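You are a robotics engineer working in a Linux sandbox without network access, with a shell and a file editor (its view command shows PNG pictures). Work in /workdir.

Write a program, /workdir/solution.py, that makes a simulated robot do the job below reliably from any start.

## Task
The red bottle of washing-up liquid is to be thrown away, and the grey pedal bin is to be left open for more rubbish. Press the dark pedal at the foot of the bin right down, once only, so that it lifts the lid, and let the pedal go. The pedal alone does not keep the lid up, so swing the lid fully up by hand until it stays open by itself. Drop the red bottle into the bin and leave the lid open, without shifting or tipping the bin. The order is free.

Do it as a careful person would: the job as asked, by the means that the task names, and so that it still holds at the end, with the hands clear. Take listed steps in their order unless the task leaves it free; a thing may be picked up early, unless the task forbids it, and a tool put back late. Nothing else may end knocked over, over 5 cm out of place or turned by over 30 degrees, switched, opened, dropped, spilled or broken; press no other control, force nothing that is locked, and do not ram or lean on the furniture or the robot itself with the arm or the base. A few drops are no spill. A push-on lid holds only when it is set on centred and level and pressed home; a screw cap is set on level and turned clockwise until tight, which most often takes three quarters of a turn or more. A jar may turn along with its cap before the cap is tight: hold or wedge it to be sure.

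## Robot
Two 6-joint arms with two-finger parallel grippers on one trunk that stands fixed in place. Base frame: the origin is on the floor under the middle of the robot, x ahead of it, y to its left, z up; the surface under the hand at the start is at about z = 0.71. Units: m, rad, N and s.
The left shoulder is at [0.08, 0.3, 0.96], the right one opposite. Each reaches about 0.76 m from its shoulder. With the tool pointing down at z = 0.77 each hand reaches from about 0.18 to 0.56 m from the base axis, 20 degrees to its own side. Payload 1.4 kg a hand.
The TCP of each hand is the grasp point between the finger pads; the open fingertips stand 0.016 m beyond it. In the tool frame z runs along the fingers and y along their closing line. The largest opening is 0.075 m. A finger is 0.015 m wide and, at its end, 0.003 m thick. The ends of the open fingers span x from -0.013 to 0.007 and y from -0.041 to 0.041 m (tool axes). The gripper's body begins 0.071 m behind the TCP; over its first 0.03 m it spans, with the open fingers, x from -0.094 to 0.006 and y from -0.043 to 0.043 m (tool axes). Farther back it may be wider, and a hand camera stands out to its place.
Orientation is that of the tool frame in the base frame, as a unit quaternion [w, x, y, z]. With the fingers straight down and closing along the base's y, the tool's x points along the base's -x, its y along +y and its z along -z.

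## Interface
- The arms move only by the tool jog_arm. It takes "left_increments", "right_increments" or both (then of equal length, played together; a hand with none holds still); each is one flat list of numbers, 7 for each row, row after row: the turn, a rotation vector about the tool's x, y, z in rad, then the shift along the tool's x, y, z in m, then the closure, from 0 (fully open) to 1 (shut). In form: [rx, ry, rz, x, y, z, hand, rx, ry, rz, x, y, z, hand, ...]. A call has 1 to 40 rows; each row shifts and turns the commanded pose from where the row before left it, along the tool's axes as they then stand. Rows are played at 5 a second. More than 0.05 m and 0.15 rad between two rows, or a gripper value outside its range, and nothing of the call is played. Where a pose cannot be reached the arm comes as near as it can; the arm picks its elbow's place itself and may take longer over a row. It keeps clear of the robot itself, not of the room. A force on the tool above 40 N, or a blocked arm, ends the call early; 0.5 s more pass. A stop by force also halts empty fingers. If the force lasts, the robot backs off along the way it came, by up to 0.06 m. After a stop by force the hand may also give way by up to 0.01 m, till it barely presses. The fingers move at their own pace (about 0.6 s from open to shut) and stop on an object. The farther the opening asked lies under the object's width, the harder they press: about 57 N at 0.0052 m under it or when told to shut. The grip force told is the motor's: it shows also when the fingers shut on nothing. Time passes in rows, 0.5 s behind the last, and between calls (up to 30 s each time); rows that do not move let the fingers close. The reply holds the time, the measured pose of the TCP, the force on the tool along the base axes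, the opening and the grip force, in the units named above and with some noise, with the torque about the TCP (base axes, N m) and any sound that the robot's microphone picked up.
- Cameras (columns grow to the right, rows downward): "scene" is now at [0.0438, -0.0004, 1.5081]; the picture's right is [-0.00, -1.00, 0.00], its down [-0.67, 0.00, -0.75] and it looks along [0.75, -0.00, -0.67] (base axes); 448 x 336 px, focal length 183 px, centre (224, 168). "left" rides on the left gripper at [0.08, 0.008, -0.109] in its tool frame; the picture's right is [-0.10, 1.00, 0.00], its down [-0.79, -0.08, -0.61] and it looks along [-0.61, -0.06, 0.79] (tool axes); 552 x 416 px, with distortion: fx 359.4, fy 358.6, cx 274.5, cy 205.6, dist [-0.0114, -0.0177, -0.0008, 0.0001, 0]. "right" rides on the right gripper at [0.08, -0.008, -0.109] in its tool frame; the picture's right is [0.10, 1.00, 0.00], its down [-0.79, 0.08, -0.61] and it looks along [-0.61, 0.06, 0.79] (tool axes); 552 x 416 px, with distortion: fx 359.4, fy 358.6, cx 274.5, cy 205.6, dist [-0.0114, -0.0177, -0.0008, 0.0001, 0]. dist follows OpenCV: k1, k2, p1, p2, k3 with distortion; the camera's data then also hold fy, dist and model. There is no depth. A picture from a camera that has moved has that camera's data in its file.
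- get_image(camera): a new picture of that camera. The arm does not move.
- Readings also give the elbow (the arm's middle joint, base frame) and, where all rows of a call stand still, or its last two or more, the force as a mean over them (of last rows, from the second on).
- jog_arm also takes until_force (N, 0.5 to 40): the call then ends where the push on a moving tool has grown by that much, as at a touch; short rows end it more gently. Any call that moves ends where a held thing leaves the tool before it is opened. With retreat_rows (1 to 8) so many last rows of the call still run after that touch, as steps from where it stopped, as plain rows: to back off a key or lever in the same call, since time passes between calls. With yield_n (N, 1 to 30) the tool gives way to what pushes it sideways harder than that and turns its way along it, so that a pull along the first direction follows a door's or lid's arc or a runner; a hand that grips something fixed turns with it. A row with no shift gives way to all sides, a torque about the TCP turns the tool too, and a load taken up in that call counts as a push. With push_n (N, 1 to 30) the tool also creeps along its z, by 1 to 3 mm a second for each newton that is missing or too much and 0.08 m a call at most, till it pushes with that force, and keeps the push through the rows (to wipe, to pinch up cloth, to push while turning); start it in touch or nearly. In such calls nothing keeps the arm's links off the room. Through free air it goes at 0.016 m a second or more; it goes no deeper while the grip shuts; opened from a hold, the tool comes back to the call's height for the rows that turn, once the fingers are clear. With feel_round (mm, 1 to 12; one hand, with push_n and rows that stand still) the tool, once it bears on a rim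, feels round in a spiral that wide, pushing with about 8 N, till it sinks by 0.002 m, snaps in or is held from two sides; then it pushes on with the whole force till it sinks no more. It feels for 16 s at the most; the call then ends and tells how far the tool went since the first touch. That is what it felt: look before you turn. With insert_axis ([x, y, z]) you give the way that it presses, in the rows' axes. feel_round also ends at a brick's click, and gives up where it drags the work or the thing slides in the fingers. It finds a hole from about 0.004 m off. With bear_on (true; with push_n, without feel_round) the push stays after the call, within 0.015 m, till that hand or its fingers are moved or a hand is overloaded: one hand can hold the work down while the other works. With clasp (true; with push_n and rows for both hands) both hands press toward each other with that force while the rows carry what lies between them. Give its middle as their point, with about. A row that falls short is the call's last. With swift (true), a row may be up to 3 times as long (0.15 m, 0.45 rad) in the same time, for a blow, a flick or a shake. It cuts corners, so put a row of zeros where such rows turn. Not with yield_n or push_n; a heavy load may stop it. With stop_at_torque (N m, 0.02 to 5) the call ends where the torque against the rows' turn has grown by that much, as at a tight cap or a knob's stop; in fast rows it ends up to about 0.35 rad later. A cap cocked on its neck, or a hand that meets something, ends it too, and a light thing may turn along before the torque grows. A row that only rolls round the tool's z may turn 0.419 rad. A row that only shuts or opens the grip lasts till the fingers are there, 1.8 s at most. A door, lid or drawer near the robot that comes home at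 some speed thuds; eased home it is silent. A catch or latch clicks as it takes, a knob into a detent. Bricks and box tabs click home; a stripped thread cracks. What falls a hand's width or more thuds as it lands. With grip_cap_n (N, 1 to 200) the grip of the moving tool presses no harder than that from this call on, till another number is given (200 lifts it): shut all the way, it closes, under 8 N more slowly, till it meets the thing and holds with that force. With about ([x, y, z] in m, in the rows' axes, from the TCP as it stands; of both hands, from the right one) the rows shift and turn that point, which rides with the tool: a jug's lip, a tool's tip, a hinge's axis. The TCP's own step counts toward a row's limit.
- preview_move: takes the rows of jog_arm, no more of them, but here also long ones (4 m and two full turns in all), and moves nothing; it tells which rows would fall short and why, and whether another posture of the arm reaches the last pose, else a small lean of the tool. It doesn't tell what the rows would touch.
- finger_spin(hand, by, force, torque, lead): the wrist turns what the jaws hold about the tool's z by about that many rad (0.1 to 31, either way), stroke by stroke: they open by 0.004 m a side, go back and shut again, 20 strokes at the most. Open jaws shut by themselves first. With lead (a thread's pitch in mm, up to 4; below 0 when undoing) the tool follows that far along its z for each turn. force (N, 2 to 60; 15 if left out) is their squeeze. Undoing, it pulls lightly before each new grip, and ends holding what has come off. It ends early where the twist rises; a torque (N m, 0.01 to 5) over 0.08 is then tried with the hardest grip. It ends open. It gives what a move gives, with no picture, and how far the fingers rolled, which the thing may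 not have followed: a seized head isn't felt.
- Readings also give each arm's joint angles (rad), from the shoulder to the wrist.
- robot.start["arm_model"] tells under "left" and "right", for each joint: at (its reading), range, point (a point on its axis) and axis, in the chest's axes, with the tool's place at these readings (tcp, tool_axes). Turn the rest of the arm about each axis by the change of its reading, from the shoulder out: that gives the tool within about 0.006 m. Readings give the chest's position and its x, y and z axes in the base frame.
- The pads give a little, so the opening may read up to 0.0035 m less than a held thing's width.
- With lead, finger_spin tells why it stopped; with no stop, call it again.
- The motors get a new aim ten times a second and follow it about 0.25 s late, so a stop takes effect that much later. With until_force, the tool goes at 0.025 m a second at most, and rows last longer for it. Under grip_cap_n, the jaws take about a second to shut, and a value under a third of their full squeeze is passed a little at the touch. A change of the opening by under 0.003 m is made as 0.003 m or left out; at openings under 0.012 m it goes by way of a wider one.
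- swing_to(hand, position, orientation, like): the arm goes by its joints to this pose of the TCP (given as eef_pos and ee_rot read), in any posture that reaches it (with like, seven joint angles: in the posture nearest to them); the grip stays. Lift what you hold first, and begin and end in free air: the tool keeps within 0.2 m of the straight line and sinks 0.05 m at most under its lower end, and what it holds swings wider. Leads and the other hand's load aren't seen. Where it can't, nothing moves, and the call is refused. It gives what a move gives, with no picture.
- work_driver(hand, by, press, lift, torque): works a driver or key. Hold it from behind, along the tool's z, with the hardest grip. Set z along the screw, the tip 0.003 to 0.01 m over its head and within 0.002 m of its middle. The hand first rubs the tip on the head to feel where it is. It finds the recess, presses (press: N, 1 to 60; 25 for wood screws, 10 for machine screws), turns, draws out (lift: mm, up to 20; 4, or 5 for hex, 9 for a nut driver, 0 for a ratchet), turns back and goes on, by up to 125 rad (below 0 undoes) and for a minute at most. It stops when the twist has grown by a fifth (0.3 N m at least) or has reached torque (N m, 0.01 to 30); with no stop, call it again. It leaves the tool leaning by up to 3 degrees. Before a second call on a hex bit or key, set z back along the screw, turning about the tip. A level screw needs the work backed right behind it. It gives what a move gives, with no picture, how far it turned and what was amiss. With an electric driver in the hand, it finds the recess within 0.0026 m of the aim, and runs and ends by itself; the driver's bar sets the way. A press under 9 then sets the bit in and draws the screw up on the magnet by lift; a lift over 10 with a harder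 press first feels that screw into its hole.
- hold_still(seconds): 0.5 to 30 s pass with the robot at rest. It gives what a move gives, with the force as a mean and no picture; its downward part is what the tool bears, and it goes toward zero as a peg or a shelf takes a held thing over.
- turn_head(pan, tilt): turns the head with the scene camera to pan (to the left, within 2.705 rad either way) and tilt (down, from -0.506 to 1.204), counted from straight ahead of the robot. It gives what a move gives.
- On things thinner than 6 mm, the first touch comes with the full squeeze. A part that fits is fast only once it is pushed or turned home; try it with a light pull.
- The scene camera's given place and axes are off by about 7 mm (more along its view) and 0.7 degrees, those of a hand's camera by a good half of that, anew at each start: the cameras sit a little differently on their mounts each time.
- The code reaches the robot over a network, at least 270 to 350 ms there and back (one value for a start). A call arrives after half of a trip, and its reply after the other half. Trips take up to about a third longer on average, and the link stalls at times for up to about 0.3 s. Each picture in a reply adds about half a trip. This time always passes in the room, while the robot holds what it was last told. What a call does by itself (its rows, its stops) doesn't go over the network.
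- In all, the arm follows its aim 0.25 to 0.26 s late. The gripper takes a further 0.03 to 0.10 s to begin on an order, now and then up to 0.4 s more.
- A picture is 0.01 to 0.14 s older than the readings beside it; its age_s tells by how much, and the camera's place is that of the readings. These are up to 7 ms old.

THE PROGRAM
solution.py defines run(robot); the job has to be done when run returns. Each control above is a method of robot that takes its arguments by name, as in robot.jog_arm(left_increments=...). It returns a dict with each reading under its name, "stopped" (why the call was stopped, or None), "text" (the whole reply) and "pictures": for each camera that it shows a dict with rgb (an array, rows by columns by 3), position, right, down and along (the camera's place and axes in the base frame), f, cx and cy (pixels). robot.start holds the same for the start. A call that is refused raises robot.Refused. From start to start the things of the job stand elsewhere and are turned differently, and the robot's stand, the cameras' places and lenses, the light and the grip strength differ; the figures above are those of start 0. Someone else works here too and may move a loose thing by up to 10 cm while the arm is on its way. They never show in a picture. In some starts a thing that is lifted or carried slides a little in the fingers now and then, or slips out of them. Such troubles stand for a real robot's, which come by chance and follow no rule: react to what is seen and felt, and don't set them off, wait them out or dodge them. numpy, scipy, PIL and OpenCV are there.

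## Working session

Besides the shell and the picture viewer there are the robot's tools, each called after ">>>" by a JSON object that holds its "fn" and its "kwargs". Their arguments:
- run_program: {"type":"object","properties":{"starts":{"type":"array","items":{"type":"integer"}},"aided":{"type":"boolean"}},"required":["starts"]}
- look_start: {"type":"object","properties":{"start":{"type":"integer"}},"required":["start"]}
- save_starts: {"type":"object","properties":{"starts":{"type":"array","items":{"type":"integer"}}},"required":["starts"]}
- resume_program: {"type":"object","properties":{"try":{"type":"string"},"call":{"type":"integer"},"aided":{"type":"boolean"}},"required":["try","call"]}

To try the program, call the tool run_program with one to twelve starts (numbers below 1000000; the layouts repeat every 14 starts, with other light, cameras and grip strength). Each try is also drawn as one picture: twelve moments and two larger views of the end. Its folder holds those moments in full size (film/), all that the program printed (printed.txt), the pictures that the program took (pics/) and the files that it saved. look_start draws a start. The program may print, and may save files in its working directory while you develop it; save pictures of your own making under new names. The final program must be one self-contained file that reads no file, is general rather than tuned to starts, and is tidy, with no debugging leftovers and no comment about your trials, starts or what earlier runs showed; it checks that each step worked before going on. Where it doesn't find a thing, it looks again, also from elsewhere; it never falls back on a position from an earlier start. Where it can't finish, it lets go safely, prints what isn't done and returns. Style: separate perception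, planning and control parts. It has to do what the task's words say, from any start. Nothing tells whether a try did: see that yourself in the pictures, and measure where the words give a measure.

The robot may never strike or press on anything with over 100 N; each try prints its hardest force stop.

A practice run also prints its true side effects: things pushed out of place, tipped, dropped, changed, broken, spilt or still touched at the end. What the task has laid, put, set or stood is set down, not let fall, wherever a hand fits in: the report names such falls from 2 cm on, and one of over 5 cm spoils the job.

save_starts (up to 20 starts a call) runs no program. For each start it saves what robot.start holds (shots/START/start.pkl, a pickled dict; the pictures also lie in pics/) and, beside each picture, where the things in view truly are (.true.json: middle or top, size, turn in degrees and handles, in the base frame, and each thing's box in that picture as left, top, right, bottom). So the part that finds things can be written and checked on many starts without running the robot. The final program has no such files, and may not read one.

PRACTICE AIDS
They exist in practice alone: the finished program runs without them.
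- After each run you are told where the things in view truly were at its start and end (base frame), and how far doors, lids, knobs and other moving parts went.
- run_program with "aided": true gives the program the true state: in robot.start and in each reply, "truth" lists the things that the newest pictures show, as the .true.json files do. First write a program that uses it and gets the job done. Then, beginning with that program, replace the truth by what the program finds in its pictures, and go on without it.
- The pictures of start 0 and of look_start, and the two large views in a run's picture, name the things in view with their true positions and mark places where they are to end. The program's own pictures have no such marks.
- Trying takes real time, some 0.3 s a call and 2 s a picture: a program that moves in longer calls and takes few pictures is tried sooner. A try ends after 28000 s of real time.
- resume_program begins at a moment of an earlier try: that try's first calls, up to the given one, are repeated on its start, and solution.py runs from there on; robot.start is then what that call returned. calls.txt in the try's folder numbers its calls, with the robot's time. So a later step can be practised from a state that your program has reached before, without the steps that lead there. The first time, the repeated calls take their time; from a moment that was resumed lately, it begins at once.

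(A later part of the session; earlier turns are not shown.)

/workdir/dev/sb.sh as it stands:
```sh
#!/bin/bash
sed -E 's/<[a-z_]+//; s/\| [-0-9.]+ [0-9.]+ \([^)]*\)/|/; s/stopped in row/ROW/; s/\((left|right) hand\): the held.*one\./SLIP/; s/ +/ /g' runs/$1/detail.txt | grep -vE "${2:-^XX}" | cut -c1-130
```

```bash
cd /workdir; dev/sb.sh 016_start68 | tail -22 | cut -c1-120; echo; dev/sb.sh 016_start60 "let_go|back_off|travel| bottle " | grep -A400 topple_first | grep -E "cap|w [0-6]?[0-9] " | grep -v topple | head -12; echo; dev/sb.sh 016_start57 | grep -E "bring|lift_b" | tail -11
```

```text
114 bring_into_bin l 243.0 522,146,1430 miss 54,-16,-118 off 1,-17,-6 L-15.3 F 2,-2,-2 w 30 | ('540,149,1369', 20) 
115 bring_into_bin l 244.2 514,153,1439 miss 62,-23,-127 off 1,-17,-6 L-15.3 F 2,-1,-4 w 30 | ('533,156,1378', 20) 
116 bring_into_bin l 245.5 514,153,1439 miss 62,-23,-127 off 1,-17,-6 L-15.3 F 1,-1,-5 w 30 | ('532,157,1378', 20) 
117 bring_into_bin l 249.5 468,-39,1438 miss 44,-47,-126 off -5,-17,-5 L-15.3 F 5,-2,6 w 30 | ('483,-49,1375', 20) 
118 bring_into_bin l 253.3 501,-81,1365 miss 10,-5,-53 off -6,-16,-7 L-15.3 F 10,-7,12 w 30 | ('502,-76,1295', 4) 
119 bring_into_bin l 254.6 508,-87,1345 miss 4,0,-33 off -6,-16,-7 L-15.3 F 10,-7,12 w 30 | ('506,-79,1275', 1) 
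120 bring_into_bin l 255.8 508,-87,1345 miss 4,0,-33 off -6,-16,-7 L-15.3 F 11,-8,11 w 30 | ('506,-79,1275', 1) 
121 bring_into_bin l 257.1 508,-87,1345 miss 4,0,-33 off -6,-16,-7 L-15.3 F 10,-7,13 w 30 | ('506,-79,1275', 1) 
122 bring_into_bin l 260.3 515,-90,1296 miss 4,-3,-114 off -7,-15,-8 L-15.3 F 11,-8,13 w 30 | ('505,-76,1227', 8) 
123 bring_into_bin l 263.7 510,-82,1295 miss 9,-11,-113 off -7,-15,-8 L-15.3 F 9,-7,6 w 30 | ('499,-68,1226', 10) 
124 bring_into_bin l 265.0 510,-82,1295 miss 9,-11,-113 off -7,-15,-8 L-15.3 F 11,-8,6 w 30 | ('499,-68,1226', 10) 
125 bring_into_bin l 266.2 510,-82,1296 miss 9,-11,-114 off -7,-15,-8 L-15.3 F 10,-7,6 w 30 | ('499,-68,1226', 10) 
126 bring_into_bin l 267.4 502,-81,1308 miss 17,-12,-126 off -7,-15,-8 L-15.3 F 9,-6,6 w 30 | ('493,-66,1238', 9) 
127 let_go l 268.7 494,-74,1358 miss 25,-19,-176 off -6,-16,-7 L-15.3 F 11,-8,16 w 75 | ('479,-53,847', 1) thud
128 let_go l 270.6 494,-74,1358 miss 25,-19,-176 off -6,-16,-7 L-15.3 F 11,-8,16 w 75 | ('477,-52,847', 0) 
 129 bottle [ 4.749 0.193 0.735 168.871 90.043] 3 [0.32 0. 0.34 0.21] [ 0. 0. -13.6 0.5 0.2 0. ]
130 travel l 278.3 553,193,928 miss -283,137,52 off -8,-16,-4 L0.0 F 2,0,2 w 75 ROW 27 (left hand): the arm was blocked;
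131 travel l 280.1 553,193,928 miss -283,137,52 off -8,-16,-4 L0.0 F 3,0,2 w 75 | ('477,-52,847', 0) 
 bottle None
133 travel l 284.5 273,329,978 miss -3,1,2 off -7,-16,-6 L0.0 F 3,0,2 w 75 | ('477,-52,847', 0) 
 bottle None
135 travel r 286.4 270,-331,980 miss 0,1,0 off 0,0,0 L0.0 F 0,0,0 w 0 | ('477,-52,847', 0) 


124 bring_into_bin l 248.9 381,177,1338 miss -2,0,-26 off -1,-5,-22 L-14.1 F 0,-1,-2 w 29 | ('433,153,1390', 87) 
125 bring_into_bin l 254.5 512,-71,1351 miss 4,-9,-39 off -1,-5,-22 L-14.1 F -5,3,-10 w 29 | ('552,-120,1402', 88) 
126 bring_into_bin l 255.7 512,-75,1353 miss 3,-5,-41 off -1,-5,-22 L-14.1 F 0,0,-3 w 29 | ('552,-125,1405', 88) 
127 bring_into_bin l 257.0 508,-76,1364 miss 8,-5,-52 off -1,-5,-22 L-14.1 F -3,2,-8 w 29 | ('552,-128,1411', 89) 
128 bring_into_bin l 258.2 507,-74,1365 miss 9,-6,-53 off -1,-5,-22 L-14.1 F -2,2,-6 w 29 | ('546,-124,1422', 90) 
129 bring_into_bin l 259.4 507,-74,1365 miss 9,-6,-53 off -1,-5,-22 L-14.1 F 1,-1,-4 w 29 | ('546,-124,1422', 90) 
130 bring_into_bin l 262.7 531,-93,1218 miss -8,6,-36 off -5,-2,-22 L-14.1 F 1,0,-6 w 29 | ('578,-148,1252', 75) 
131 bring_into_bin l 263.9 531,-91,1213 miss -7,4,-31 off -5,-2,-22 L-14.1 F 13,-10,3 w 29 | ('578,-147,1245', 75) 
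132 bring_into_bin l 265.2 528,-92,1211 miss -4,6,-29 off -5,-1,-22 L-14.1 F 6,-6,0 w 29 | ('576,-147,1243', 74) 
133 bring_into_bin l 266.4 529,-90,1210 miss -5,4,-28 off -6,-2,-22 L-14.1 F 4,-4,-2 w 29 | ('576,-147,1243', 74) 
134 bring_into_bin l 267.6 528,-91,1210 miss -5,4,-28 off -6,-2,-22 L-14.1 F 3,-2,-4 w 29 | ('576,-147,1243', 74) 
```

```bash
cd /workdir && ls dev && wc -l dev/p[0-6]*.py dev/dbg.py && cat dev/p6_job.py
```

```text
dbg.py
e1.py
e2.py
e3.py
e4.py
e5.py
e6.py
ed.py
lib0.py
logs.py
mk.sh
mkr.sh
p0_head.py
p1_shapes.py
p2_see.py
p3_arm.py
p4_plan.py
p5_ctl.py
p6_job.py
r_bottle.py
r_topple.py
sb.sh
sheet.py
sum.sh
t_bin.py
t_bin2.py
t_bot.py
t_cal.py
t_cal2.py
t_cal3.py
t_cap.py
t_lie.py
t_lie2.py
t_off.py
t_off2.py
t_ped.py
t_peek.py
t_plan.py
t_plan2.py
t_prof.py
t_see.py
t_stiff.py
vis.py
   59 dev/p0_head.py
   96 dev/p1_shapes.py
  255 dev/p2_see.py
  122 dev/p3_arm.py
  292 dev/p4_plan.py
  187 dev/p5_ctl.py
  334 dev/p6_job.py
   40 dev/dbg.py
 1385 total
class Job:
    """The steps of the job, each with its check, and what is known of the things."""
    TRIES, BOTTLE_TRIES = 4, 10
    LEAST_MERIT = 0.012
    MOST_PRESS = 32.0
    BOTTLE_WEIGHT = 5.5
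    BEFORE_LID = LID_BY_PEDAL - rad(17)             # where the pushing hand waits, as an angle of the lid

    def __init__(self, robot):
        self.head = Head(robot)
        self.arms = Arm(robot, "left"), Arm(robot, "right")
        self.bin = self.bottle = None
        self.pressed = self.thrown_away = False

    @property
    def lid_open(self):
        return self.bin is not None and self.bin.lid > LID_OPEN - rad(6)

    @property
    def undone(self):
        steps = {"the pedal is not pressed": self.pressed, "the lid is not fully open": self.lid_open,
                 "the bottle is not known to be in the bin": self.thrown_away}
        return [step for step, done in steps.items() if not done]

    def do(self):
        for arm in self.arms:
            arm.closure = SHUT
            arm.move(*rest_pose(arm.model))
        self.survey()
        pusher, presser = self.arms_nearest(self.bin.point(HINGE))

        self.press_pedal(presser)
        self.pressed = True

        # The hand on the pedal also steadies the bin while the lid is pushed to its stop.
        self.swing_lid(pusher)
        self.withdraw(pusher)
        self.release_pedal(presser)
        self.withdraw(presser)
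        self.check_lid_open()

        self.throw_away()
        self.thrown_away = True
        self.check_lid_open()

    def stand_down(self):
        """Take both hands off whatever they touch, as far as that can be done."""
        for arm in sorted(self.arms, key=lambda arm: arm.load):
            try:
                if arm.load > 0:
                    self.release_pedal(arm)
                if self.bin is not None and not arm.holding:
                    self.withdraw(arm)
            except Unfinished as trouble:
                print(f"The {arm.side} arm stays where it is: {trouble}.")

    # Getting about

    def arms_nearest(self, point):
        return sorted(self.arms, key=lambda arm: length(point - arm.model.base))

    def planner(self, arm, hanging=None):
        other, = (each for each in self.arms if each is not arm)
        room = Room(self.bin, self.bottle, other.model.balls(other.posture, other.opening))
        return Planner(arm.model, room, arm.opening, hanging)

    def travel(self, arm, position, tool, hanging=None):
        goal, spare = arm.model.posture(position, tool)
        path = self.planner(arm, hanging).path(arm.goal, goal) if spare > 0 else None
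        if path is None:
            raise Unfinished(f"there is no clear way for the {arm.side} arm")
        arm.forget()
        arm.follow(path[1:], pace=1.0 if hanging is None else 0.6)

    def back_off(self, arm):
        arm.forget()
        arm.move(plan_retreat(self.planner(arm), *arm.pose), pace=0.4, load=0.0)

    def withdraw(self, arm):
        self.bottle = find_bottle(self.head.look(), self.bin) or self.bottle
        self.travel(arm, *rest_pose(arm.model))

    # Looking

    def survey(self):
        found = self.head.search(find_bin, 0.0, 0.0)
        if found is None:
            raise Unfinished("the bin is not to be seen")
        self.bin, self.head.error = found
        self.bottle = self.search_bottle()

    def bin_has_moved(self):
        """Whether the bin now stands elsewhere; if so, its new place is taken in."""
        bin_ = self.head.search(find_bin_again, self.bin)
        if bin_ is None:
            raise Unfinished("the bin is not to be seen")
        moved = np.hypot(bin_.x - self.bin.x, bin_.y - self.bin.y) > 0.008
        if moved:
            self.bin = bin_
        return moved

    def search_bottle(self):
        """The bottle on the desk, as the head sees it or else one of the hands. Or None."""
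        bottle = self.head.search(find_bottle, self.bin)
        for arm in self.arms:
            bottle = bottle or find_bottle(arm.look(), self.bin)
        return bottle

    def measure_lid(self):
        angle = self.head.search(find_lid, self.bin)
        if angle is None:
            raise Unfinished("the lid is not to be seen")
        self.bin = replace(self.bin, lid=angle)
        return angle

    def check_lid_open(self):
        self.measure_lid()
        if not self.lid_open:
            raise Unfinished("the lid does not stay open")

    # The pedal and the lid

    def press_pedal(self, arm):
        """Press the pedal right down and keep it there. Once it has clicked, it is not tried again."""
        for _ in range(self.TRIES):
            arm.sounds = ""
            try:
                self.bear_down(arm, self.aim_at_pedal(arm))
                return
            except Unfinished as trouble:
                if "click" in arm.sounds or self.bin.lid > rad(30):
                    raise
                print(f"Beginning anew at the pedal: {trouble}.")
            self.back_off(arm)
            self.withdraw(arm)
            self.survey()
        raise Unfinished("the pedal could not be pressed")

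    def aim_at_pedal(self, arm):
        """Bring the shut fingertips just over the pedal. Gives the hand's place at the touch."""
        tool, merit = plan_press(self.planner(arm))
        if merit < self.LEAST_MERIT:
            raise Unfinished("there is no room for the hand at the pedal")
        touch = self.bin.point(PRESS_POINT) - tool @ FINGERTIP

        # The first sighting only brings the whole pedal into view for the second.
        sightings = 0
        for aside, back in ((0.015, 0.12), (0.015, 0.1), (0.04, 0.14), (-0.01, 0.14), (0.015, 0.11)):
            self.travel(arm, touch + tool @ (aside, 0.0, -back), tool)
            error = find_pedal(arm.look(), self.bin)
            if error is not None:
                arm.correct(error)
                sightings += 1
            if sightings == 2:
                break
        else:
            raise Unfinished("the pedal is not where it was seen")
        if self.bin_has_moved():
            raise Unfinished("the bin is not where it was seen")

        for rise in (0.05, 0.035, 0.02):
            arm.move(touch + rise * UP, tool, pace=0.3)
            arm.learn()
        return touch

    def bear_down(self, arm, touch):
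        """Follow the pedal down in short steps, pressing harder only where it stalls, till it has lifted the lid."""
        load, stalls = 0.0, 0
        while load < self.MOST_PRESS:
            height = arm.pose[0][2]
            arm.move(np.append(touch[:2], height - 0.004), pace=0.15, load=load)
            stalled = height - arm.pose[0][2] < 0.002
            load, stalls = load + 1.5 * stalled, (stalls + 1) * stalled
            if stalls == 3:
                stalls = 0
                if self.measure_lid() > LID_BY_PEDAL - rad(4):
                    return
                if self.bin.lid < rad(5) and height < touch[2] - 0.8 * PEDAL_TRAVEL:
                    raise Unfinished("the fingers are not on the pedal")
        raise Unfinished("the pedal does not go down")

    def swing_lid(self, arm):
        """Push the lid up from below, each time only by what it is seen to lack, so as not to tip the bin."""
        spot, tool, merit = plan_push(self.planner(arm))
        if merit < self.LEAST_MERIT:
            raise Unfinished("there is no room for the hand under the lid")

        def at(angle):
            return replace(self.bin, lid=angle).lid_point(spot) - tool @ FINGERTIP

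        self.travel(arm, at(self.BEFORE_LID), tool)
        reach = LID_OPEN - rad(11)
        for _ in range(self.TRIES + 2):
            before = self.bin.lid
            arm.move(at(reach - rad(8)), pace=0.4)
            arm.move(at(reach), pace=0.15)
            arm.move(at(self.BEFORE_LID), pace=0.3)
            lack = LID_OPEN - self.measure_lid()
            at_its_stop = lack < rad(5) and self.bin.lid < before + rad(0.5)
            if lack < rad(2) or at_its_stop:
                return
            reach += min(lack - rad(1), rad(13))
        raise Unfinished("the lid does not swing up")

    def release_pedal(self, arm):
        """Let the pedal go briskly, so that it springs all the way back."""
        arm.forget()
        arm.shift(0.08 * UP, load=0.0)
        if arm.tip[2] < PEDAL_MIDDLE[2] + 0.01:
            raise Unfinished("the hand did not come off the pedal")

    # The bottle

    def throw_away(self):
        """Carry the bottle into the bin. Where it is moved or lost on the way, find it and begin anew."""
        for _ in range(self.BOTTLE_TRIES):
            self.bottle = self.search_bottle()
            if self.bottle is None:
                raise Unfinished("the bottle is not to be seen")
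            arm, grip = self.choose_grip()
            arm.sounds = ""
            try:
                self.grip_bottle(arm, grip)
                if grip.hold is NECK:
                    self.carry_bottle(arm, grip)
                else:
                    arm.shift(grip.step, pace=0.25)
            except Unfinished as trouble:
                print(f"Trouble with the bottle: {trouble}.")
            over_bin = length((arm.pose[0] - self.bin.point(np.zeros(3)))[:2]) < BIN_RADIUS
            self.let_go(arm)
            if not over_bin:
                self.back_off(arm)
            self.withdraw(arm)
            if over_bin and "thud" in arm.sounds and find_bottle(self.head.look(), self.bin) is None:
                return
        raise Unfinished("the bottle could not be brought into the bin")

    def choose_grip(self):
        """The nearest arm that can take the bottle to the bin, and its grip. Or one that can drag it nearer."""
        planners = {arm: replace(self.planner(arm), opening=FULL_OPENING) for arm in self.arms_nearest(self.bottle.collar)
                    if plan_drop(self.planner(arm), self.bottle.collar)}
        plans = [(plan_lift, self.LEAST_MERIT)] + [(plan_drag, self.LEAST_MERIT / 2)] * (not self.bottle.upright)
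        for plan, least_merit in plans:
            for arm, planner in planners.items():
                grip = plan(planner)
                if grip.merit > least_merit:
                    return arm, grip
        raise Unfinished("no hand has room to take the bottle to the bin")

    def grip_bottle(self, arm, grip):
        """Shut the fingers on the bottle. The hand's camera guides the last stretch."""
        seen, hold, tool = self.bottle, grip.hold, grip.tool
        arm.grip(OPEN)
        self.travel(arm, grip_place(seen, hold, tool) + tool @ (0.015, 0.0, -STAND_OFF), tool)
        for back in hold.stages:
            found = find_bottle_near(arm.look(), seen)
            if found is None or length(found[0].collar - seen.collar) > 0.025:
                raise Unfinished("it is not where it was seen")
            self.bottle, error = found
            arm.correct(error)
            arm.learn()
            arm.move(grip_place(self.bottle, hold, tool) - back * tool[:, 2], tool, pace=0.4)
        arm.settle(0.004)
        arm.grip(SHUT)
        if not hold.widths[0] < arm.opening < hold.widths[1]:
            raise Unfinished("the fingers did not shut on it where they should")

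    def carry_bottle(self, arm, grip):
        """Take the gripped bottle into the bin. If that fails while the hand still holds it, set it down again."""
        bottle, place = self.bottle, arm.model.pose(arm.goal)[0]
        try:
            self.lift_bottle(arm, grip)
            self.bottle = None
            self.bring_into_bin(arm, place)
        except Unfinished:
            if arm.holding:
                self.bottle = None
                self.travel(arm, place + grip.step, grip.tool, CARRIED)
                arm.settle(0.006)
                arm.move(np.append(place[:2], DESK_Z + NECK.height), pace=0.2)
                arm.shift(np.zeros(3), pace=0.2, load=0.0)
                self.bottle = Bottle(*place[:2], STANDING_Z, bottle.yaw, 0.0)
            raise

    def lift_bottle(self, arm, grip):
        """Take up the bottle's weight and lift it, in short steps that show how far the arm sags."""
        arm.shift(np.zeros(3), pace=0.3, load=-self.BOTTLE_WEIGHT * (1.0 if self.bottle.upright else 0.5))
        steps = round(grip.step[2] / 0.025)
        for _ in range(steps):
            arm.shift(grip.step / steps, pace=0.3)
            self.check_holding(arm)
            arm.weigh()
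        if not self.bottle.upright:
            position = arm.model.pose(arm.goal)[0]
            arm.forget()
            arm.move(position, facing_out(arm.model, position, grip.tool), pace=0.5)

    def check_holding(self, arm):
        if not arm.holding:
            raise Unfinished("it slipped out of the fingers")

    def bring_into_bin(self, arm, source):
        for _ in range(self.TRIES):
            poses = plan_drop(self.planner(arm), source)
            if poses is None:
                raise Unfinished(f"the {arm.side} arm does not reach over the bin")
            beside, over, inside = poses
            self.travel(arm, *beside, CARRIED)
            if not self.bin_has_moved():
                break
        else:
            raise Unfinished("the bin does not stay in its place")
        for pose in (over, inside):
            arm.settle(0.006)
            self.check_holding(arm)
            arm.move(*pose, pace=0.45)
        arm.settle(0.006)

    def let_go(self, arm):
        arm.grip(OPEN)
        arm.wait(1.0)
        arm.start_afresh(load=0.0)


def run(robot):
    job = Job(robot)
    try:
        job.do()
    except (Unfinished, robot.Refused) as trouble:
        job.stand_down()
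        print(f"Not done: {', '.join(job.undone) or 'the last check'}. The reason: {trouble}.")
    else:
        print("The bottle is in the bin and the lid stands open.")
```

```bash
cd /workdir && cat dev/p5_ctl.py && cat dev/dbg.py && cat dev/mk.sh dev/r_topple.py
```

```text
# ----------------------------------------------------------------- control

OPEN, SHUT = 0.0, 1.0


class Head:
    """Looks with the head's camera."""
    GLANCES = ((0.0, 0.0), (0.25, 0.0), (-0.25, 0.0), (0.0, 0.2), (0.0, -0.2))

    def __init__(self, robot):
        self.robot = robot
        self.home = np.array(robot.start["head pan, tilt"])
        self.glance = self.GLANCES[0]
        self.error = None

    def look(self, glance=GLANCES[0]):
        if glance != self.glance:
            pan, tilt = map(float, self.home + glance)
            self.robot.turn_head(pan=pan, tilt=tilt)
            self.glance = glance
        return View(self.robot.get_image(camera="scene")["pictures"]["scene"], self.error)

    def search(self, find, *clues):
        """What find makes of the view, or None. Where it finds nothing, the head turns and looks again."""
        for glance in self.GLANCES:
            found = find(self.look(glance), *clues)
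            if found is not None:
                return found
        return None


class Arm:
    """Moves one arm.

    The hand truly lies an offset and a twist from where it is read; its camera shows by how much. The goal
    is the posture that the arm is truly to take. The joints are soft, so the aim that the robot is given
    lies beyond the goal: by what they give under the load, and by a trim learnt from the readings.
    """
    ROW_SHIFT, ROW_TURN, MOST_ROWS = 0.04, 0.13, 40
    WRIST = np.array([0.0, 0.0, -0.2])              # in the tool's axes

    def __init__(self, robot, side):
        self.robot, self.side = robot, side
        self.model = ArmModel(robot.start, side)
        self.reading = robot.start
        self.closure = OPEN
        self.sounds = ""
        self.offset, self.twist = np.zeros(3), np.eye(3)        # in the tool's axes, as read
        self.start_afresh(load=0.0)

    def start_afresh(self, load):
        """Take the present posture as the goal. The load is the upward force on the fingertips."""
        self.goal, self.load, self.trim = self.posture, load, np.zeros(6)
        self.aim = self.aim_for(self.goal, load)

    def aim_for(self, postures, loads):
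        positions, tools = self.model.pose(postures + self.trim - loads * self.model.give(postures))
        tools = tools @ self.twist.T
        return positions - tools @ self.offset, tools

    @property
    def read_pose(self):
        w, x, y, z = self.reading[f"{self.side}_ee_rot"]
        return np.array(self.reading[f"{self.side}_eef_pos"]), Rotation.from_quat([x, y, z, w]).as_matrix()

    @property
    def pose(self):
        position, tool = self.read_pose
        return position + tool @ self.offset, tool @ self.twist

    @property
    def posture(self):
        return self.model.posture(*self.pose)[0]

    @property
    def tip(self):
        position, tool = self.pose
        return position + tool @ FINGERTIP

    @property
    def miss(self):
        """The way from where the hand is to where it is to be."""
        return self.model.pose(self.goal)[0] - self.pose[0]

    @property
    def opening(self):
        return self.reading[f"{self.side}_width"]

    @property
    def holding(self):
        return self.closure == SHUT and 0.008 < self.opening < FULL_OPENING - 0.002

    def look(self):
        (read_position, read_tool), (position, tool) = self.read_pose, self.pose
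        wrist = read_position + read_tool @ self.WRIST
        error = np.append(position + tool @ self.WRIST - wrist, rotation_vector(tool @ read_tool.T))
        return View(self.robot.get_image(camera=self.side)["pictures"][self.side], error, wrist)

    def correct(self, error):
        """Take in the hand's error, as found in its last view."""
        before, tool = self.posture, self.read_pose[1]
        self.twist = rotation_matrix(error[3:] @ tool)
        self.offset = error[:3] @ tool + self.WRIST - self.twist @ self.WRIST
        self.goal = self.goal + self.posture - before

    def take_in(self, reading):
        self.reading = reading
        self.sounds += reading.get("heard") or ""
        show(self, 'play')

    def play(self, rows):
        flat = [float(value) for row in rows for value in (*row, self.closure)]
        self.take_in(self.robot.jog_arm(**{f"{self.side}_increments": flat}))
        reason = self.reading["stopped"]
        if reason:
            self.wait(1.0)
            self.start_afresh(self.load if self.holding else 0.0)
            raise Unfinished(f"the {self.side} arm was stopped: {reason}")

    def wait(self, seconds):
        self.take_in(self.robot.hold_still(seconds=seconds))

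    def grip(self, closure):
        self.closure = closure
        self.play(np.zeros((1, 6)))

    def lead(self, positions, tools, pace):
        """Lead the aim through these poses, easing in and out."""
        positions = np.vstack([self.aim[0], positions])
        turns = Rotation.from_matrix(np.concatenate([[self.aim[1]], tools]))
        costs = np.maximum(length(np.diff(positions, axis=0)) / self.ROW_SHIFT,
                           (turns[:-1].inv() * turns[1:]).magnitude() / self.ROW_TURN) / pace
        marks = np.concatenate([[0.0], np.cumsum(costs + 1e-6)])
        rows_in_all = np.pi / 2 * marks[-1]
        calls = int(np.ceil(rows_in_all / self.MOST_ROWS))
        count = max(int(np.ceil(rows_in_all / calls)), 2)
        eased = (1 - np.cos(np.pi * np.arange(1, count + 1) / count)) / 2
        for call in range(calls):
            at = np.minimum((call + eased) / calls, 1.0) * marks[-1]
            places = np.column_stack([np.interp(at, marks, column) for column in positions.T])
            rows = []
            for place, tool in zip(places, Slerp(marks, turns)(at).as_matrix()):
                position, axes = self.aim
                rows.append([*rotation_vector(axes.T @ tool), *((place - position) @ axes)])
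                self.aim = place, tool
            self.play(rows)

    def follow(self, postures, pace=1.0, load=None):
        """Lead the goal through these postures, while the load changes evenly to a new one."""
        loads = np.linspace(self.load, self.load if load is None else load, len(postures) + 1)[1:]
        self.goal, self.load = postures[-1], loads[-1]
        self.lead(*self.aim_for(postures, loads[:, None]), pace)

    def move(self, position, tool=None, pace=1.0, load=None):
        """Lead the goal along a straight line."""
        start, axes = self.model.pose(self.goal)
        turn = np.zeros(3) if tool is None else rotation_vector(axes.T @ tool)
        shares = np.linspace(0.05, 1.0, 20)[:, None]
        postures, spare = self.model.posture(start + shares * (position - start), axes @ rotation_matrix(shares * turn))
        if spare[-1] < 0 or spare.min() < -0.1:
            raise Unfinished(f"the {self.side} arm does not reach so far")
        self.follow(postures, pace, load)

    def shift(self, step, pace=1.0, load=None):
        self.move(self.model.pose(self.goal)[0] + step, pace=pace, load=load)

    def learn(self):
        """In free air: from the next move on, make up for what the joints now lag behind the goal."""
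        self.trim = np.clip(self.trim + self.goal - self.posture, -0.08, 0.08)

    def forget(self):
        """Drop the trim, which holds only near where it was learnt."""
        self.trim = np.zeros(6)

    def weigh(self):
        """In free air: from the next move on, make up for the weight that the hand's sag shows."""
        self.load -= self.miss[2] / (self.model.levers(self.goal) @ self.model.give(self.goal))

    def settle(self, within, tries=4):
        """In free air: bring the hand close to its goal."""
        for _ in range(tries):
            if length(self.miss) < within:
                break
            self.learn()
            self.follow(self.goal[None], pace=0.3)




np.set_printoptions(precision=3, suppress=True, linewidth=200)
DETAIL=open('detail.txt','w')
import pickle,sys,traceback
def truth(d,name):
    for x in d.get('truth') or []:
        if x['name']==name: return x
def where():
    f=sys._getframe(2); out=[]
    while f:
        if type(f.f_locals.get('self')).__name__=='Job': out.append(f.f_code.co_name)
        f=f.f_back
    return '<'.join(out[:2])
def show(arm,tag):
    d=arm.reading; p,R=arm.pose
    a=truth(d,'pedal'); b=truth(d,'pedal bin lid'); c=truth(d,'pedal bin'); w=truth(d,'washing-up liquid')
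    mm=lambda v: ','.join(str(int(round(1000*x))) for x in v)
    print(len(LOG)-1,where(),arm.side[0],d['t'],mm(p),'miss',mm(arm.miss),'off',mm(p-arm.read_pose[0]),f'L{arm.load:.1f}','F',','.join(str(round(x)) for x in d[arm.side+'_ft_force']),'w',mm([arm.opening]),d['stopped'] or '',
          *(('|',a and a['now'],b and b['now'],c and (mm(c['centre'][:2]),c['yaw'],c['tilt']),w and (mm(w['centre']),w['tilt'])) if d.get('truth') else ()),d.get('heard',''),file=DETAIL,flush=True)
def note(tag,fit):
    if fit is None: print('   ',tag,None,file=DETAIL,flush=True); return
    f=fit.figures.copy()
    if tag in('bin','lid','pedal'): f[2:]*=57.3
    else: f[3:]*=57.3
    print('   ',len(LOG)-1,tag,f,round(fit.score),fit.matched.round(2),(fit.error*np.repeat([1e3,57.3],3)).round(1),file=DETAIL,flush=True)
LOG=[]
class Logged:
    """dev wrapper: keeps every reply for offline work"""
    def __init__(s,robot):
        s._r=robot; s.start=robot.start; s.Refused=robot.Refused; LOG.append(('start',{},robot.start))
    def __getattr__(s,name):
        f=getattr(s._r,name)
        def call(**kw):
            d=f(**kw); LOG.append((name,dict(kw,tag=where()),d)); return d
        return call
plain_run=run
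def run(robot):
    try: plain_run(Logged(robot))
    finally: pickle.dump(LOG,open('log.pkl','wb'))
#!/bin/bash
cd /workdir/dev; cat p[0-6]*.py dbg.py $1 > ../solution.py; python3 -m py_compile ../solution.py

# dev only: knock the bottle over before throwing it away
plain_throw=Job.throw_away
def topple_first(job):
    job.bottle=b=job.search_bottle(); arm,grip=job.choose_grip()
    rng=np.random.default_rng(int(abs(b.x)*1e7))
    while True:
        a=b.yaw+np.pi*rng.integers(2)+rad(30)*rng.normal(); d=turn_about(2,a)[:,0]
        if (b.collar+0.14*d)[1]<0.32 and (b.collar+0.14*d)[0]>0.29: break
    print('topple',round(np.degrees(a))%360)
    arm.grip(OPEN); job.travel(arm,grip_place(b,NECK,grip.tool)+grip.tool@(0.015,0,-0.1),grip.tool)
    f=find_bottle_near(arm.look(),b)
    if f: b=f[0]; arm.correct(f[1])
    arm.grip(SHUT)
    tool=tool_axes(bearing(arm.model,b.collar),rad(45)); tip=tool@FINGERTIP
    job.travel(arm,b.collar-0.04*d+0.07*UP-tip,tool)
    arm.move(b.collar-0.04*d-tip-0.004*UP,pace=0.3); arm.settle(0.004)
    arm.move(b.collar+0.06*d-tip-0.008*UP,pace=0.3); arm.shift(0.08*UP); arm.wait(2.0)
    job.withdraw(arm)
    w=truth(job.head.robot.get_image(camera='scene'),'washing-up liquid'); print('lies',w and (w['centre'],w['yaw'],w['tilt']))
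    plain_throw(job)
Job.throw_away=topple_first
```

```bash
cd /workdir && cat dev/p4_plan.py
```

```text
@dataclass(frozen=True)
class Room:
    """What one arm has to keep clear of."""
    bin: Bin
    bottle: Bottle
    other_arm: tuple

    CLUTTER_Z = DESK_Z + 0.11       # the desk counts as bare only before the pedal and round the bottle

    def gaps(self, points):
        """For each obstacle, the points' signed distances to it."""
        z = points[..., 2]
        in_bin = (points - self.bin.point([0.0, 0.0, 0.0])) @ self.bin.axes
        in_lid = (points - self.bin.point(HINGE)) @ self.bin.lid_axes
        from_pedal = in_bin - PEDAL_MIDDLE
        from_disc = in_lid - [-HINGE[0], 0.0, LID_THICKNESS / 2 - 0.002]
        from_tab = np.abs(in_lid - [-0.262, 0.0, 0.002]) - [0.014, 0.037, 0.005]
        from_axis = length(in_bin[..., :2])
        bare = np.maximum(0.22 - length(from_pedal[..., :2]), BIN_RADIUS - from_axis)
        gaps = {
            "wall": box_gap(np.abs(from_axis - BIN_RADIUS + 0.005) - 0.005, z - RIM_Z),
            "lid": np.minimum(box_gap(length(from_disc[..., :2]) - LID_RADIUS,
                                      np.abs(from_disc[..., 2]) - LID_THICKNESS / 2),
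                              box_gap(*np.moveaxis(from_tab, -1, 0))),
            "pedal": box_gap(np.abs(from_pedal[..., 0]) - 0.028, np.abs(from_pedal[..., 1]) - 0.046,
                             from_pedal[..., 2]),
            "desk": z - DESK_Z,
            "trunk": np.minimum(box_gap(points[..., 0] - 0.15, z - 0.88),
                                box_gap(length(points[..., :2]) - 0.07, z - 1.6)),
        }
        middles, radii = self.other_arm
        flat = points.reshape(-1, 3)
        gaps["other arm"] = (distance.cdist(flat, middles) - radii).min(-1).reshape(z.shape) - 0.02
        if self.bottle is not None:
            balls = bottle_balls(self.bottle)
            gaps["bottle"] = (distance.cdist(flat, balls[:, :3]) - balls[:, 3]).min(-1).reshape(z.shape)
            bare = np.maximum(bare, (0.2 if self.bottle.upright else 0.4) - length((points - balls[2, :3])[..., :2]))
        gaps["clutter"] = box_gap(z - self.CLUTTER_Z, bare)
        return gaps


def bottle_balls(bottle):
    """Balls (x, y, z, radius) that cover the bottle: on its flat side, or standing and turned in any way."""
    heights, widths = np.array([(0.025, 0.043), (0.06, 0.042), (0.095, 0.042), (0.13, 0.042), (0.16, 0.033),
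                                (0.185, 0.02), (0.205, 0.016), (0.217, 0.01)]).T
    radii, sides = (widths, [0]) if bottle.upright else (np.minimum(widths, 0.027), [-1, 1])
    return np.array([(*bottle.point([0.0, side * (width - radius), height]), radius)
                     for side in sides for height, width, radius in zip(heights, widths, radii)])


@dataclass(frozen=True)
class Planner:
    """Judges and finds poses and paths for one arm with a given opening and load."""
    model: ArmModel
    room: Room
    opening: float
    hanging: np.ndarray = None

    def with_lid(self, angle):
        return replace(self, room=replace(self.room, bin=replace(self.room.bin, lid=angle)))

    def clearance(self, postures, touching=None):
        """The least gap in each posture. Touching maps an obstacle to the balls that may meet it."""
        middles, radii = self.model.balls(postures, self.opening, self.hanging)
        least = np.inf
        for name, gap in self.room.gaps(middles).items():
            gap = gap - radii
            if touching and name in touching:
                gap[..., touching[name]] = np.inf
            least = np.minimum(least, gap.min(-1))
        return least

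    def merit(self, positions, tools, touching=None):
        """The clearance of each pose, cut down where a joint is near its limit."""
        postures, spare = self.model.posture(positions, tools)
        merit = 0.2 * (spare - 0.05)
        within = merit > 0
        if within.any():
            merit[within] = np.minimum(merit[within], self.clearance(postures[within], touching))
        return merit

    def path(self, start, goal, margin=0.04):
        """Postures from start to goal, straight if that is clear, else by one or two places between. Or None.

        Near the ends, the margin shrinks to the clearance that they have. A hand with a load stays level.
        """
        ends = np.array([start, goal])
        end_gaps = self.clearance(ends) - 0.003
        end_places = self.model.pose(ends)[0]

        def shortfall(routes, steps):
            postures = route_postures(routes, steps)
            places, tools = self.model.pose(postures)
            away = length(places[..., None, :] - end_places)
            wanted = np.minimum(margin, (end_gaps + 0.25 * np.maximum(away - 0.01, 0)).min(-1))
            lack = wanted - self.clearance(postures)
            if self.hanging is not None:
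                lack = np.maximum(lack, np.abs(tools[..., 2, 1]) - 0.15)
            return lack.max(-1)

        if shortfall(ends[None], 60)[0] <= 0:
            return route_postures(ends, 60)
        rng = np.random.default_rng(0)
        low, high = self.model.limits.T + [[0.1], [-0.1]]
        for spread in (0.15, 0.25, 0.35, 0.5, 0.5, 0.7, 0.7, 0.9):
            shares = np.sort(rng.uniform(0, 1, (250, 2, 1)), axis=1)
            offsets = spread * (rng.normal(size=(250, 1, 6)) + 0.5 * rng.normal(size=(250, 2, 6)))
            between = np.clip(start + shares * (goal - start) + offsets, low, high)
            routes = np.concatenate([np.tile(start, (250, 1, 1)), between, np.tile(goal, (250, 1, 1))], 1)
            routes = routes[shortfall(routes, 5) <= 0]
            for route in routes[np.argsort(length(np.diff(routes, axis=1)).sum(-1))]:
                if shortfall(route[None], 30)[0] <= 0:
                    return route_postures(route, 30)
        return None


def route_postures(routes, steps):
    """Evenly spaced postures along each leg of routes (..., corner, joint)."""
    shares = np.arange(1, steps + 1)[:, None] / steps
    legs = routes[..., :-1, None, :] + shares * np.diff(routes, axis=-2)[..., None, :]
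    return np.concatenate([routes[..., :1, :], legs.reshape(routes.shape[:-2] + (-1, 6))], -2)


def bearing(model, point):
    away = point - model.base
    return np.arctan2(away[..., 1], away[..., 0])


def rest_pose(model):
    """Where a hand waits, clear of the desk and of the head's view."""
    return np.array([0.27, np.copysign(0.33, model.base[1]), 0.98]), tool_axes(0.0, rad(80))


def plan_retreat(planner, position, tool):
    """A place a short way back along the fingers and up."""
    back, rise = grid((0.0, 0.04, 0.08), (0.0, 0.04, 0.08))
    places = position - back[:, None] * tool[:, 2] + rise[:, None] * UP
    merit = planner.merit(places, np.tile(tool, (len(places), 1, 1)))
    return places[np.argmax(np.minimum(merit, 0.03) + 0.1 * back + 0.05 * rise)]


PRESS_POINT = PEDAL_MIDDLE + [-0.008, 0.0, 0.0]
TIPS = slice(0, TIP_BALLS)


def plan_press(planner):
    """The tool's axes for pressing the pedal with the shut fingertips, and their merit."""
    bin_ = planner.room.bin
    point = bin_.point(PRESS_POINT)
    swing, pitch, roll = grid(rad(np.arange(-50, 51, 10)), rad(np.arange(40, 81, 5)), rad(np.arange(-90, 91, 15)))
    tools = tool_axes(bearing(planner.model, point) + swing, pitch, roll)
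    touching = {"pedal": slice(0, FINGER_BALLS), "desk": slice(0, FINGER_BALLS)}
    merit = np.min([planner.merit(point + rise * UP - tools @ FINGERTIP, tools, touching)
                    for rise in (0.05, 0.0, -PEDAL_TRAVEL)], 0)
    best = np.argmax(np.minimum(merit, 0.035) + 0.008 * pitch - 0.004 * np.abs(swing) - 0.002 * np.abs(roll))
    return tools[best], merit[best]


def plan_push(planner):
    """Where on the lid's underside the shut fingertips push it up, the tool's axes, and their merit."""
    bin_ = planner.room.bin
    reach, side, swing, pitch, roll = grid((0.17, 0.19, 0.21), (-0.05, -0.025, 0.0, 0.025, 0.05),
                                           rad(np.arange(-45, 46, 15)), rad([-30, -20, -10, 0]), rad([-50, -25, 0, 25, 50]))
    spots = np.column_stack([-reach, side, np.full_like(reach, -0.002)])
    tools = tool_axes(bearing(planner.model, bin_.point(HINGE)) + swing, pitch, roll)
    merit = np.inf
    for lid, hand in ((LID_BY_PEDAL, LID_BY_PEDAL - rad(14)), (LID_BY_PEDAL,) * 2, (LID_OPEN,) * 2):
        tips = replace(bin_, lid=hand).lid_point(spots)
        merit = np.minimum(merit, planner.with_lid(lid).merit(tips - tools @ FINGERTIP, tools, {"lid": slice(0, 10)}))
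    square = tools[:, :, 2] @ bin_.axes[:, 0]
    best = np.argmax(np.minimum(merit, 0.025) + 0.02 * square + 0.1 * reach - 0.05 * np.abs(side) - 0.003 * np.abs(roll))
    return spots[best], tools[best], merit[best]


@dataclass(frozen=True)
class Hold:
    """A place to grip the bottle."""
    height: float       # from its foot
    widths: tuple       # the least and the most that the shut fingers may read there
    stages: tuple       # how far short of it the hand stops after each of its looks


# The body is too wide to drop out of the open fingers, so the waist serves only to drag a fallen bottle.
NECK = Hold(0.196, (0.023, 0.039), (0.06, 0.03, 0.0, 0.0))
WAIST = Hold(0.075, (0.06, 0.08), (0.07, 0.05, 0.0))
GRIP_POINT = np.array([-0.003, 0.0, -0.004])        # where the hold is to lie, in the tool's axes
STAND_OFF = 0.10


@dataclass(frozen=True)
class Grip:
    """A hold, the tool's axes for it, the step that the hand is to make with the bottle, and their merit."""
    hold: Hold
    tool: np.ndarray
    step: np.ndarray
    merit: float


def grip_place(bottle, hold, tools):
    """The hand's place at a hold, with the fingertips clear of the desk."""
    place = bottle.point(hold.height * UP) - tools @ GRIP_POINT
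    return place + np.maximum(DESK_Z + 0.025 - place[..., 2:], 0) * UP


def plan_grip(planner, hold, step):
    """A grip with the closing line level and square to the bottle."""
    bottle = planner.room.bottle
    if bottle.upright:
        swing, pitch = grid(rad(np.arange(-60, 61, 5)), rad(np.arange(0, 61, 5)))
        tools = tool_axes(bearing(planner.model, bottle.collar) + swing, pitch)
        awkward = 0.01 * np.abs(pitch - rad(10)) + 0.015 * np.abs(swing)
    else:
        side, swing, pitch = grid((0.0, np.pi), rad([-10, 0, 10]) * (hold is NECK), rad(np.arange(40, 111, 5)))
        tools = tool_axes(bottle.yaw + side + swing, pitch)
        awkward = 0.01 * np.abs(pitch - rad(70)) + 0.03 * np.abs(swing)
    touching = {"bottle": slice(0, FINGER_BALLS), "desk": slice(0, FINGER_BALLS)}
    merit = np.min([planner.merit(grip_place(bottle, hold, tools) + offset, tools, touching)
                    for offset in (-STAND_OFF * tools[..., 2], 0.0, step)], 0)
    best = np.argmax(np.minimum(merit, 0.035) - awkward)
    return Grip(hold, tools[best], step, merit[best])


def plan_lift(planner):
    """A grip on the neck that lifts the bottle clear of the desk. A fallen one swivels upright on the way."""
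    bottle = planner.room.bottle
    inward = -turn_about(2, bearing(planner.model, bottle.collar))[:, 0]
    return plan_grip(planner, NECK, 0.075 * UP if bottle.upright else 0.25 * UP + 0.06 * inward)


def plan_drag(planner):
    """A grip on the waist that drags a fallen bottle, foot first and off the bin, to where its neck can be gripped."""
    room, bottle = planner.room, planner.room.bottle
    off_bin = unit((bottle.point(0.1 * UP) - room.bin.point(np.zeros(3))) * [1, 1, 0])
    steps = [aside * off_bin - way * turn_about(2, bottle.yaw)[:, 0]
             for way, aside in product(np.arange(0.06, 0.25, 0.03), (0.0, 0.05))]
    grips = []
    for step in sorted(steps, key=length):
        dragged = replace(bottle, x=bottle.x + step[0], y=bottle.y + step[1])
        gaps = room.gaps(dragged.point(BELLY))
        grip = plan_grip(planner, WAIST, step)
        lift = plan_lift(replace(planner, room=replace(room, bottle=dragged)))
        grips.append(replace(grip, merit=min(grip.merit, lift.merit - 0.005, gaps["wall"].min(), gaps["pedal"].min())))
    return max(grips, key=lambda grip: min(grip.merit, 0.015))


def facing_out(model, position, tool):
    """The tool's axes, turned about the vertical till the hand faces away from its shoulder."""
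    return turn_about(2, bearing(model, position) - heading_of(tool)) @ tool


def hanging_balls(*leans):
    """Balls that cover the held bottle, with its foot swung ahead by any of these angles."""
    return np.vstack([bottle_balls(Bottle(0.0, 0.0, 0.0, 0.0, -lean))[:6] for lean in leans])


# To reach over the bin the hand points up. The bottle leans along with it, until it swivels in the fingers.
CARRIED = hanging_balls(0.0, rad(22))
NOD = rad(12)                                       # the hand takes so much of that back on its way into the bin
LOWERED = hanging_balls(rad(-5), rad(10))


def plan_drop(planner, source):
    """Three poses that bring the held bottle from its source into the bin: beside, over and in it. Or None."""
    model, planner = planner.model, replace(planner, room=replace(planner.room, bottle=None), opening=COLLAR_WIDTH)
    middle = planner.room.bin.point([0.0, 0.0, RIM_Z + COLLAR_MIDDLE])
    heading = bearing(model, middle)
    ahead = turn_about(2, heading)[:, 0]

    short, rise, pitch = grid(np.arange(0.03, 0.061, 0.005), (0.035, 0.045, 0.055), rad(np.arange(-25, 11, 2.5)))
    places, tools = middle - short[:, None] * ahead + rise[:, None] * UP, tool_axes(heading, pitch)
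    spare = model.posture(places, tools)[1]
    best = np.argmax(np.minimum(spare, 0.3) - 4 * short + 4 * rise + 0.1 * pitch)
    over, middle, pitch = (places[best], tools[best]), middle + rise[best] * UP, pitch[best]
    if spare[best] < 0.05:
        return None

    away, round_ = grid(np.arange(0.22, 0.33, 0.02), rad(np.arange(-180, 180, 5)))
    places = middle + away[:, None] * turn_about(2, round_)[..., 0]
    tools = tool_axes(bearing(model, places), pitch)
    merit = np.min([replace(planner, hanging=CARRIED).merit(places - drop * UP, tools) for drop in (0.0, 0.1)], 0)
    best = np.argmax(np.minimum(merit, 0.045) - 0.1 * length((places - source)[:, :2]))
    beside = places[best], tools[best]
    if merit[best] < 0.02:
        return None

    short, sink = grid((0.01, 0.02, 0.03), np.arange(0.08, 0.22, 0.01))
    places, tools = middle - short[:, None] * ahead - sink[:, None] * UP, tool_axes(heading, pitch + NOD + 0 * sink)
    merit = replace(planner, hanging=LOWERED).merit(places, tools)
    best = np.argmax(np.minimum(merit, 0.03) + 0.05 * sink - 0.03 * short)
    return (beside, over, (places[best], tools[best])) if merit[best] > 0.015 else None
```

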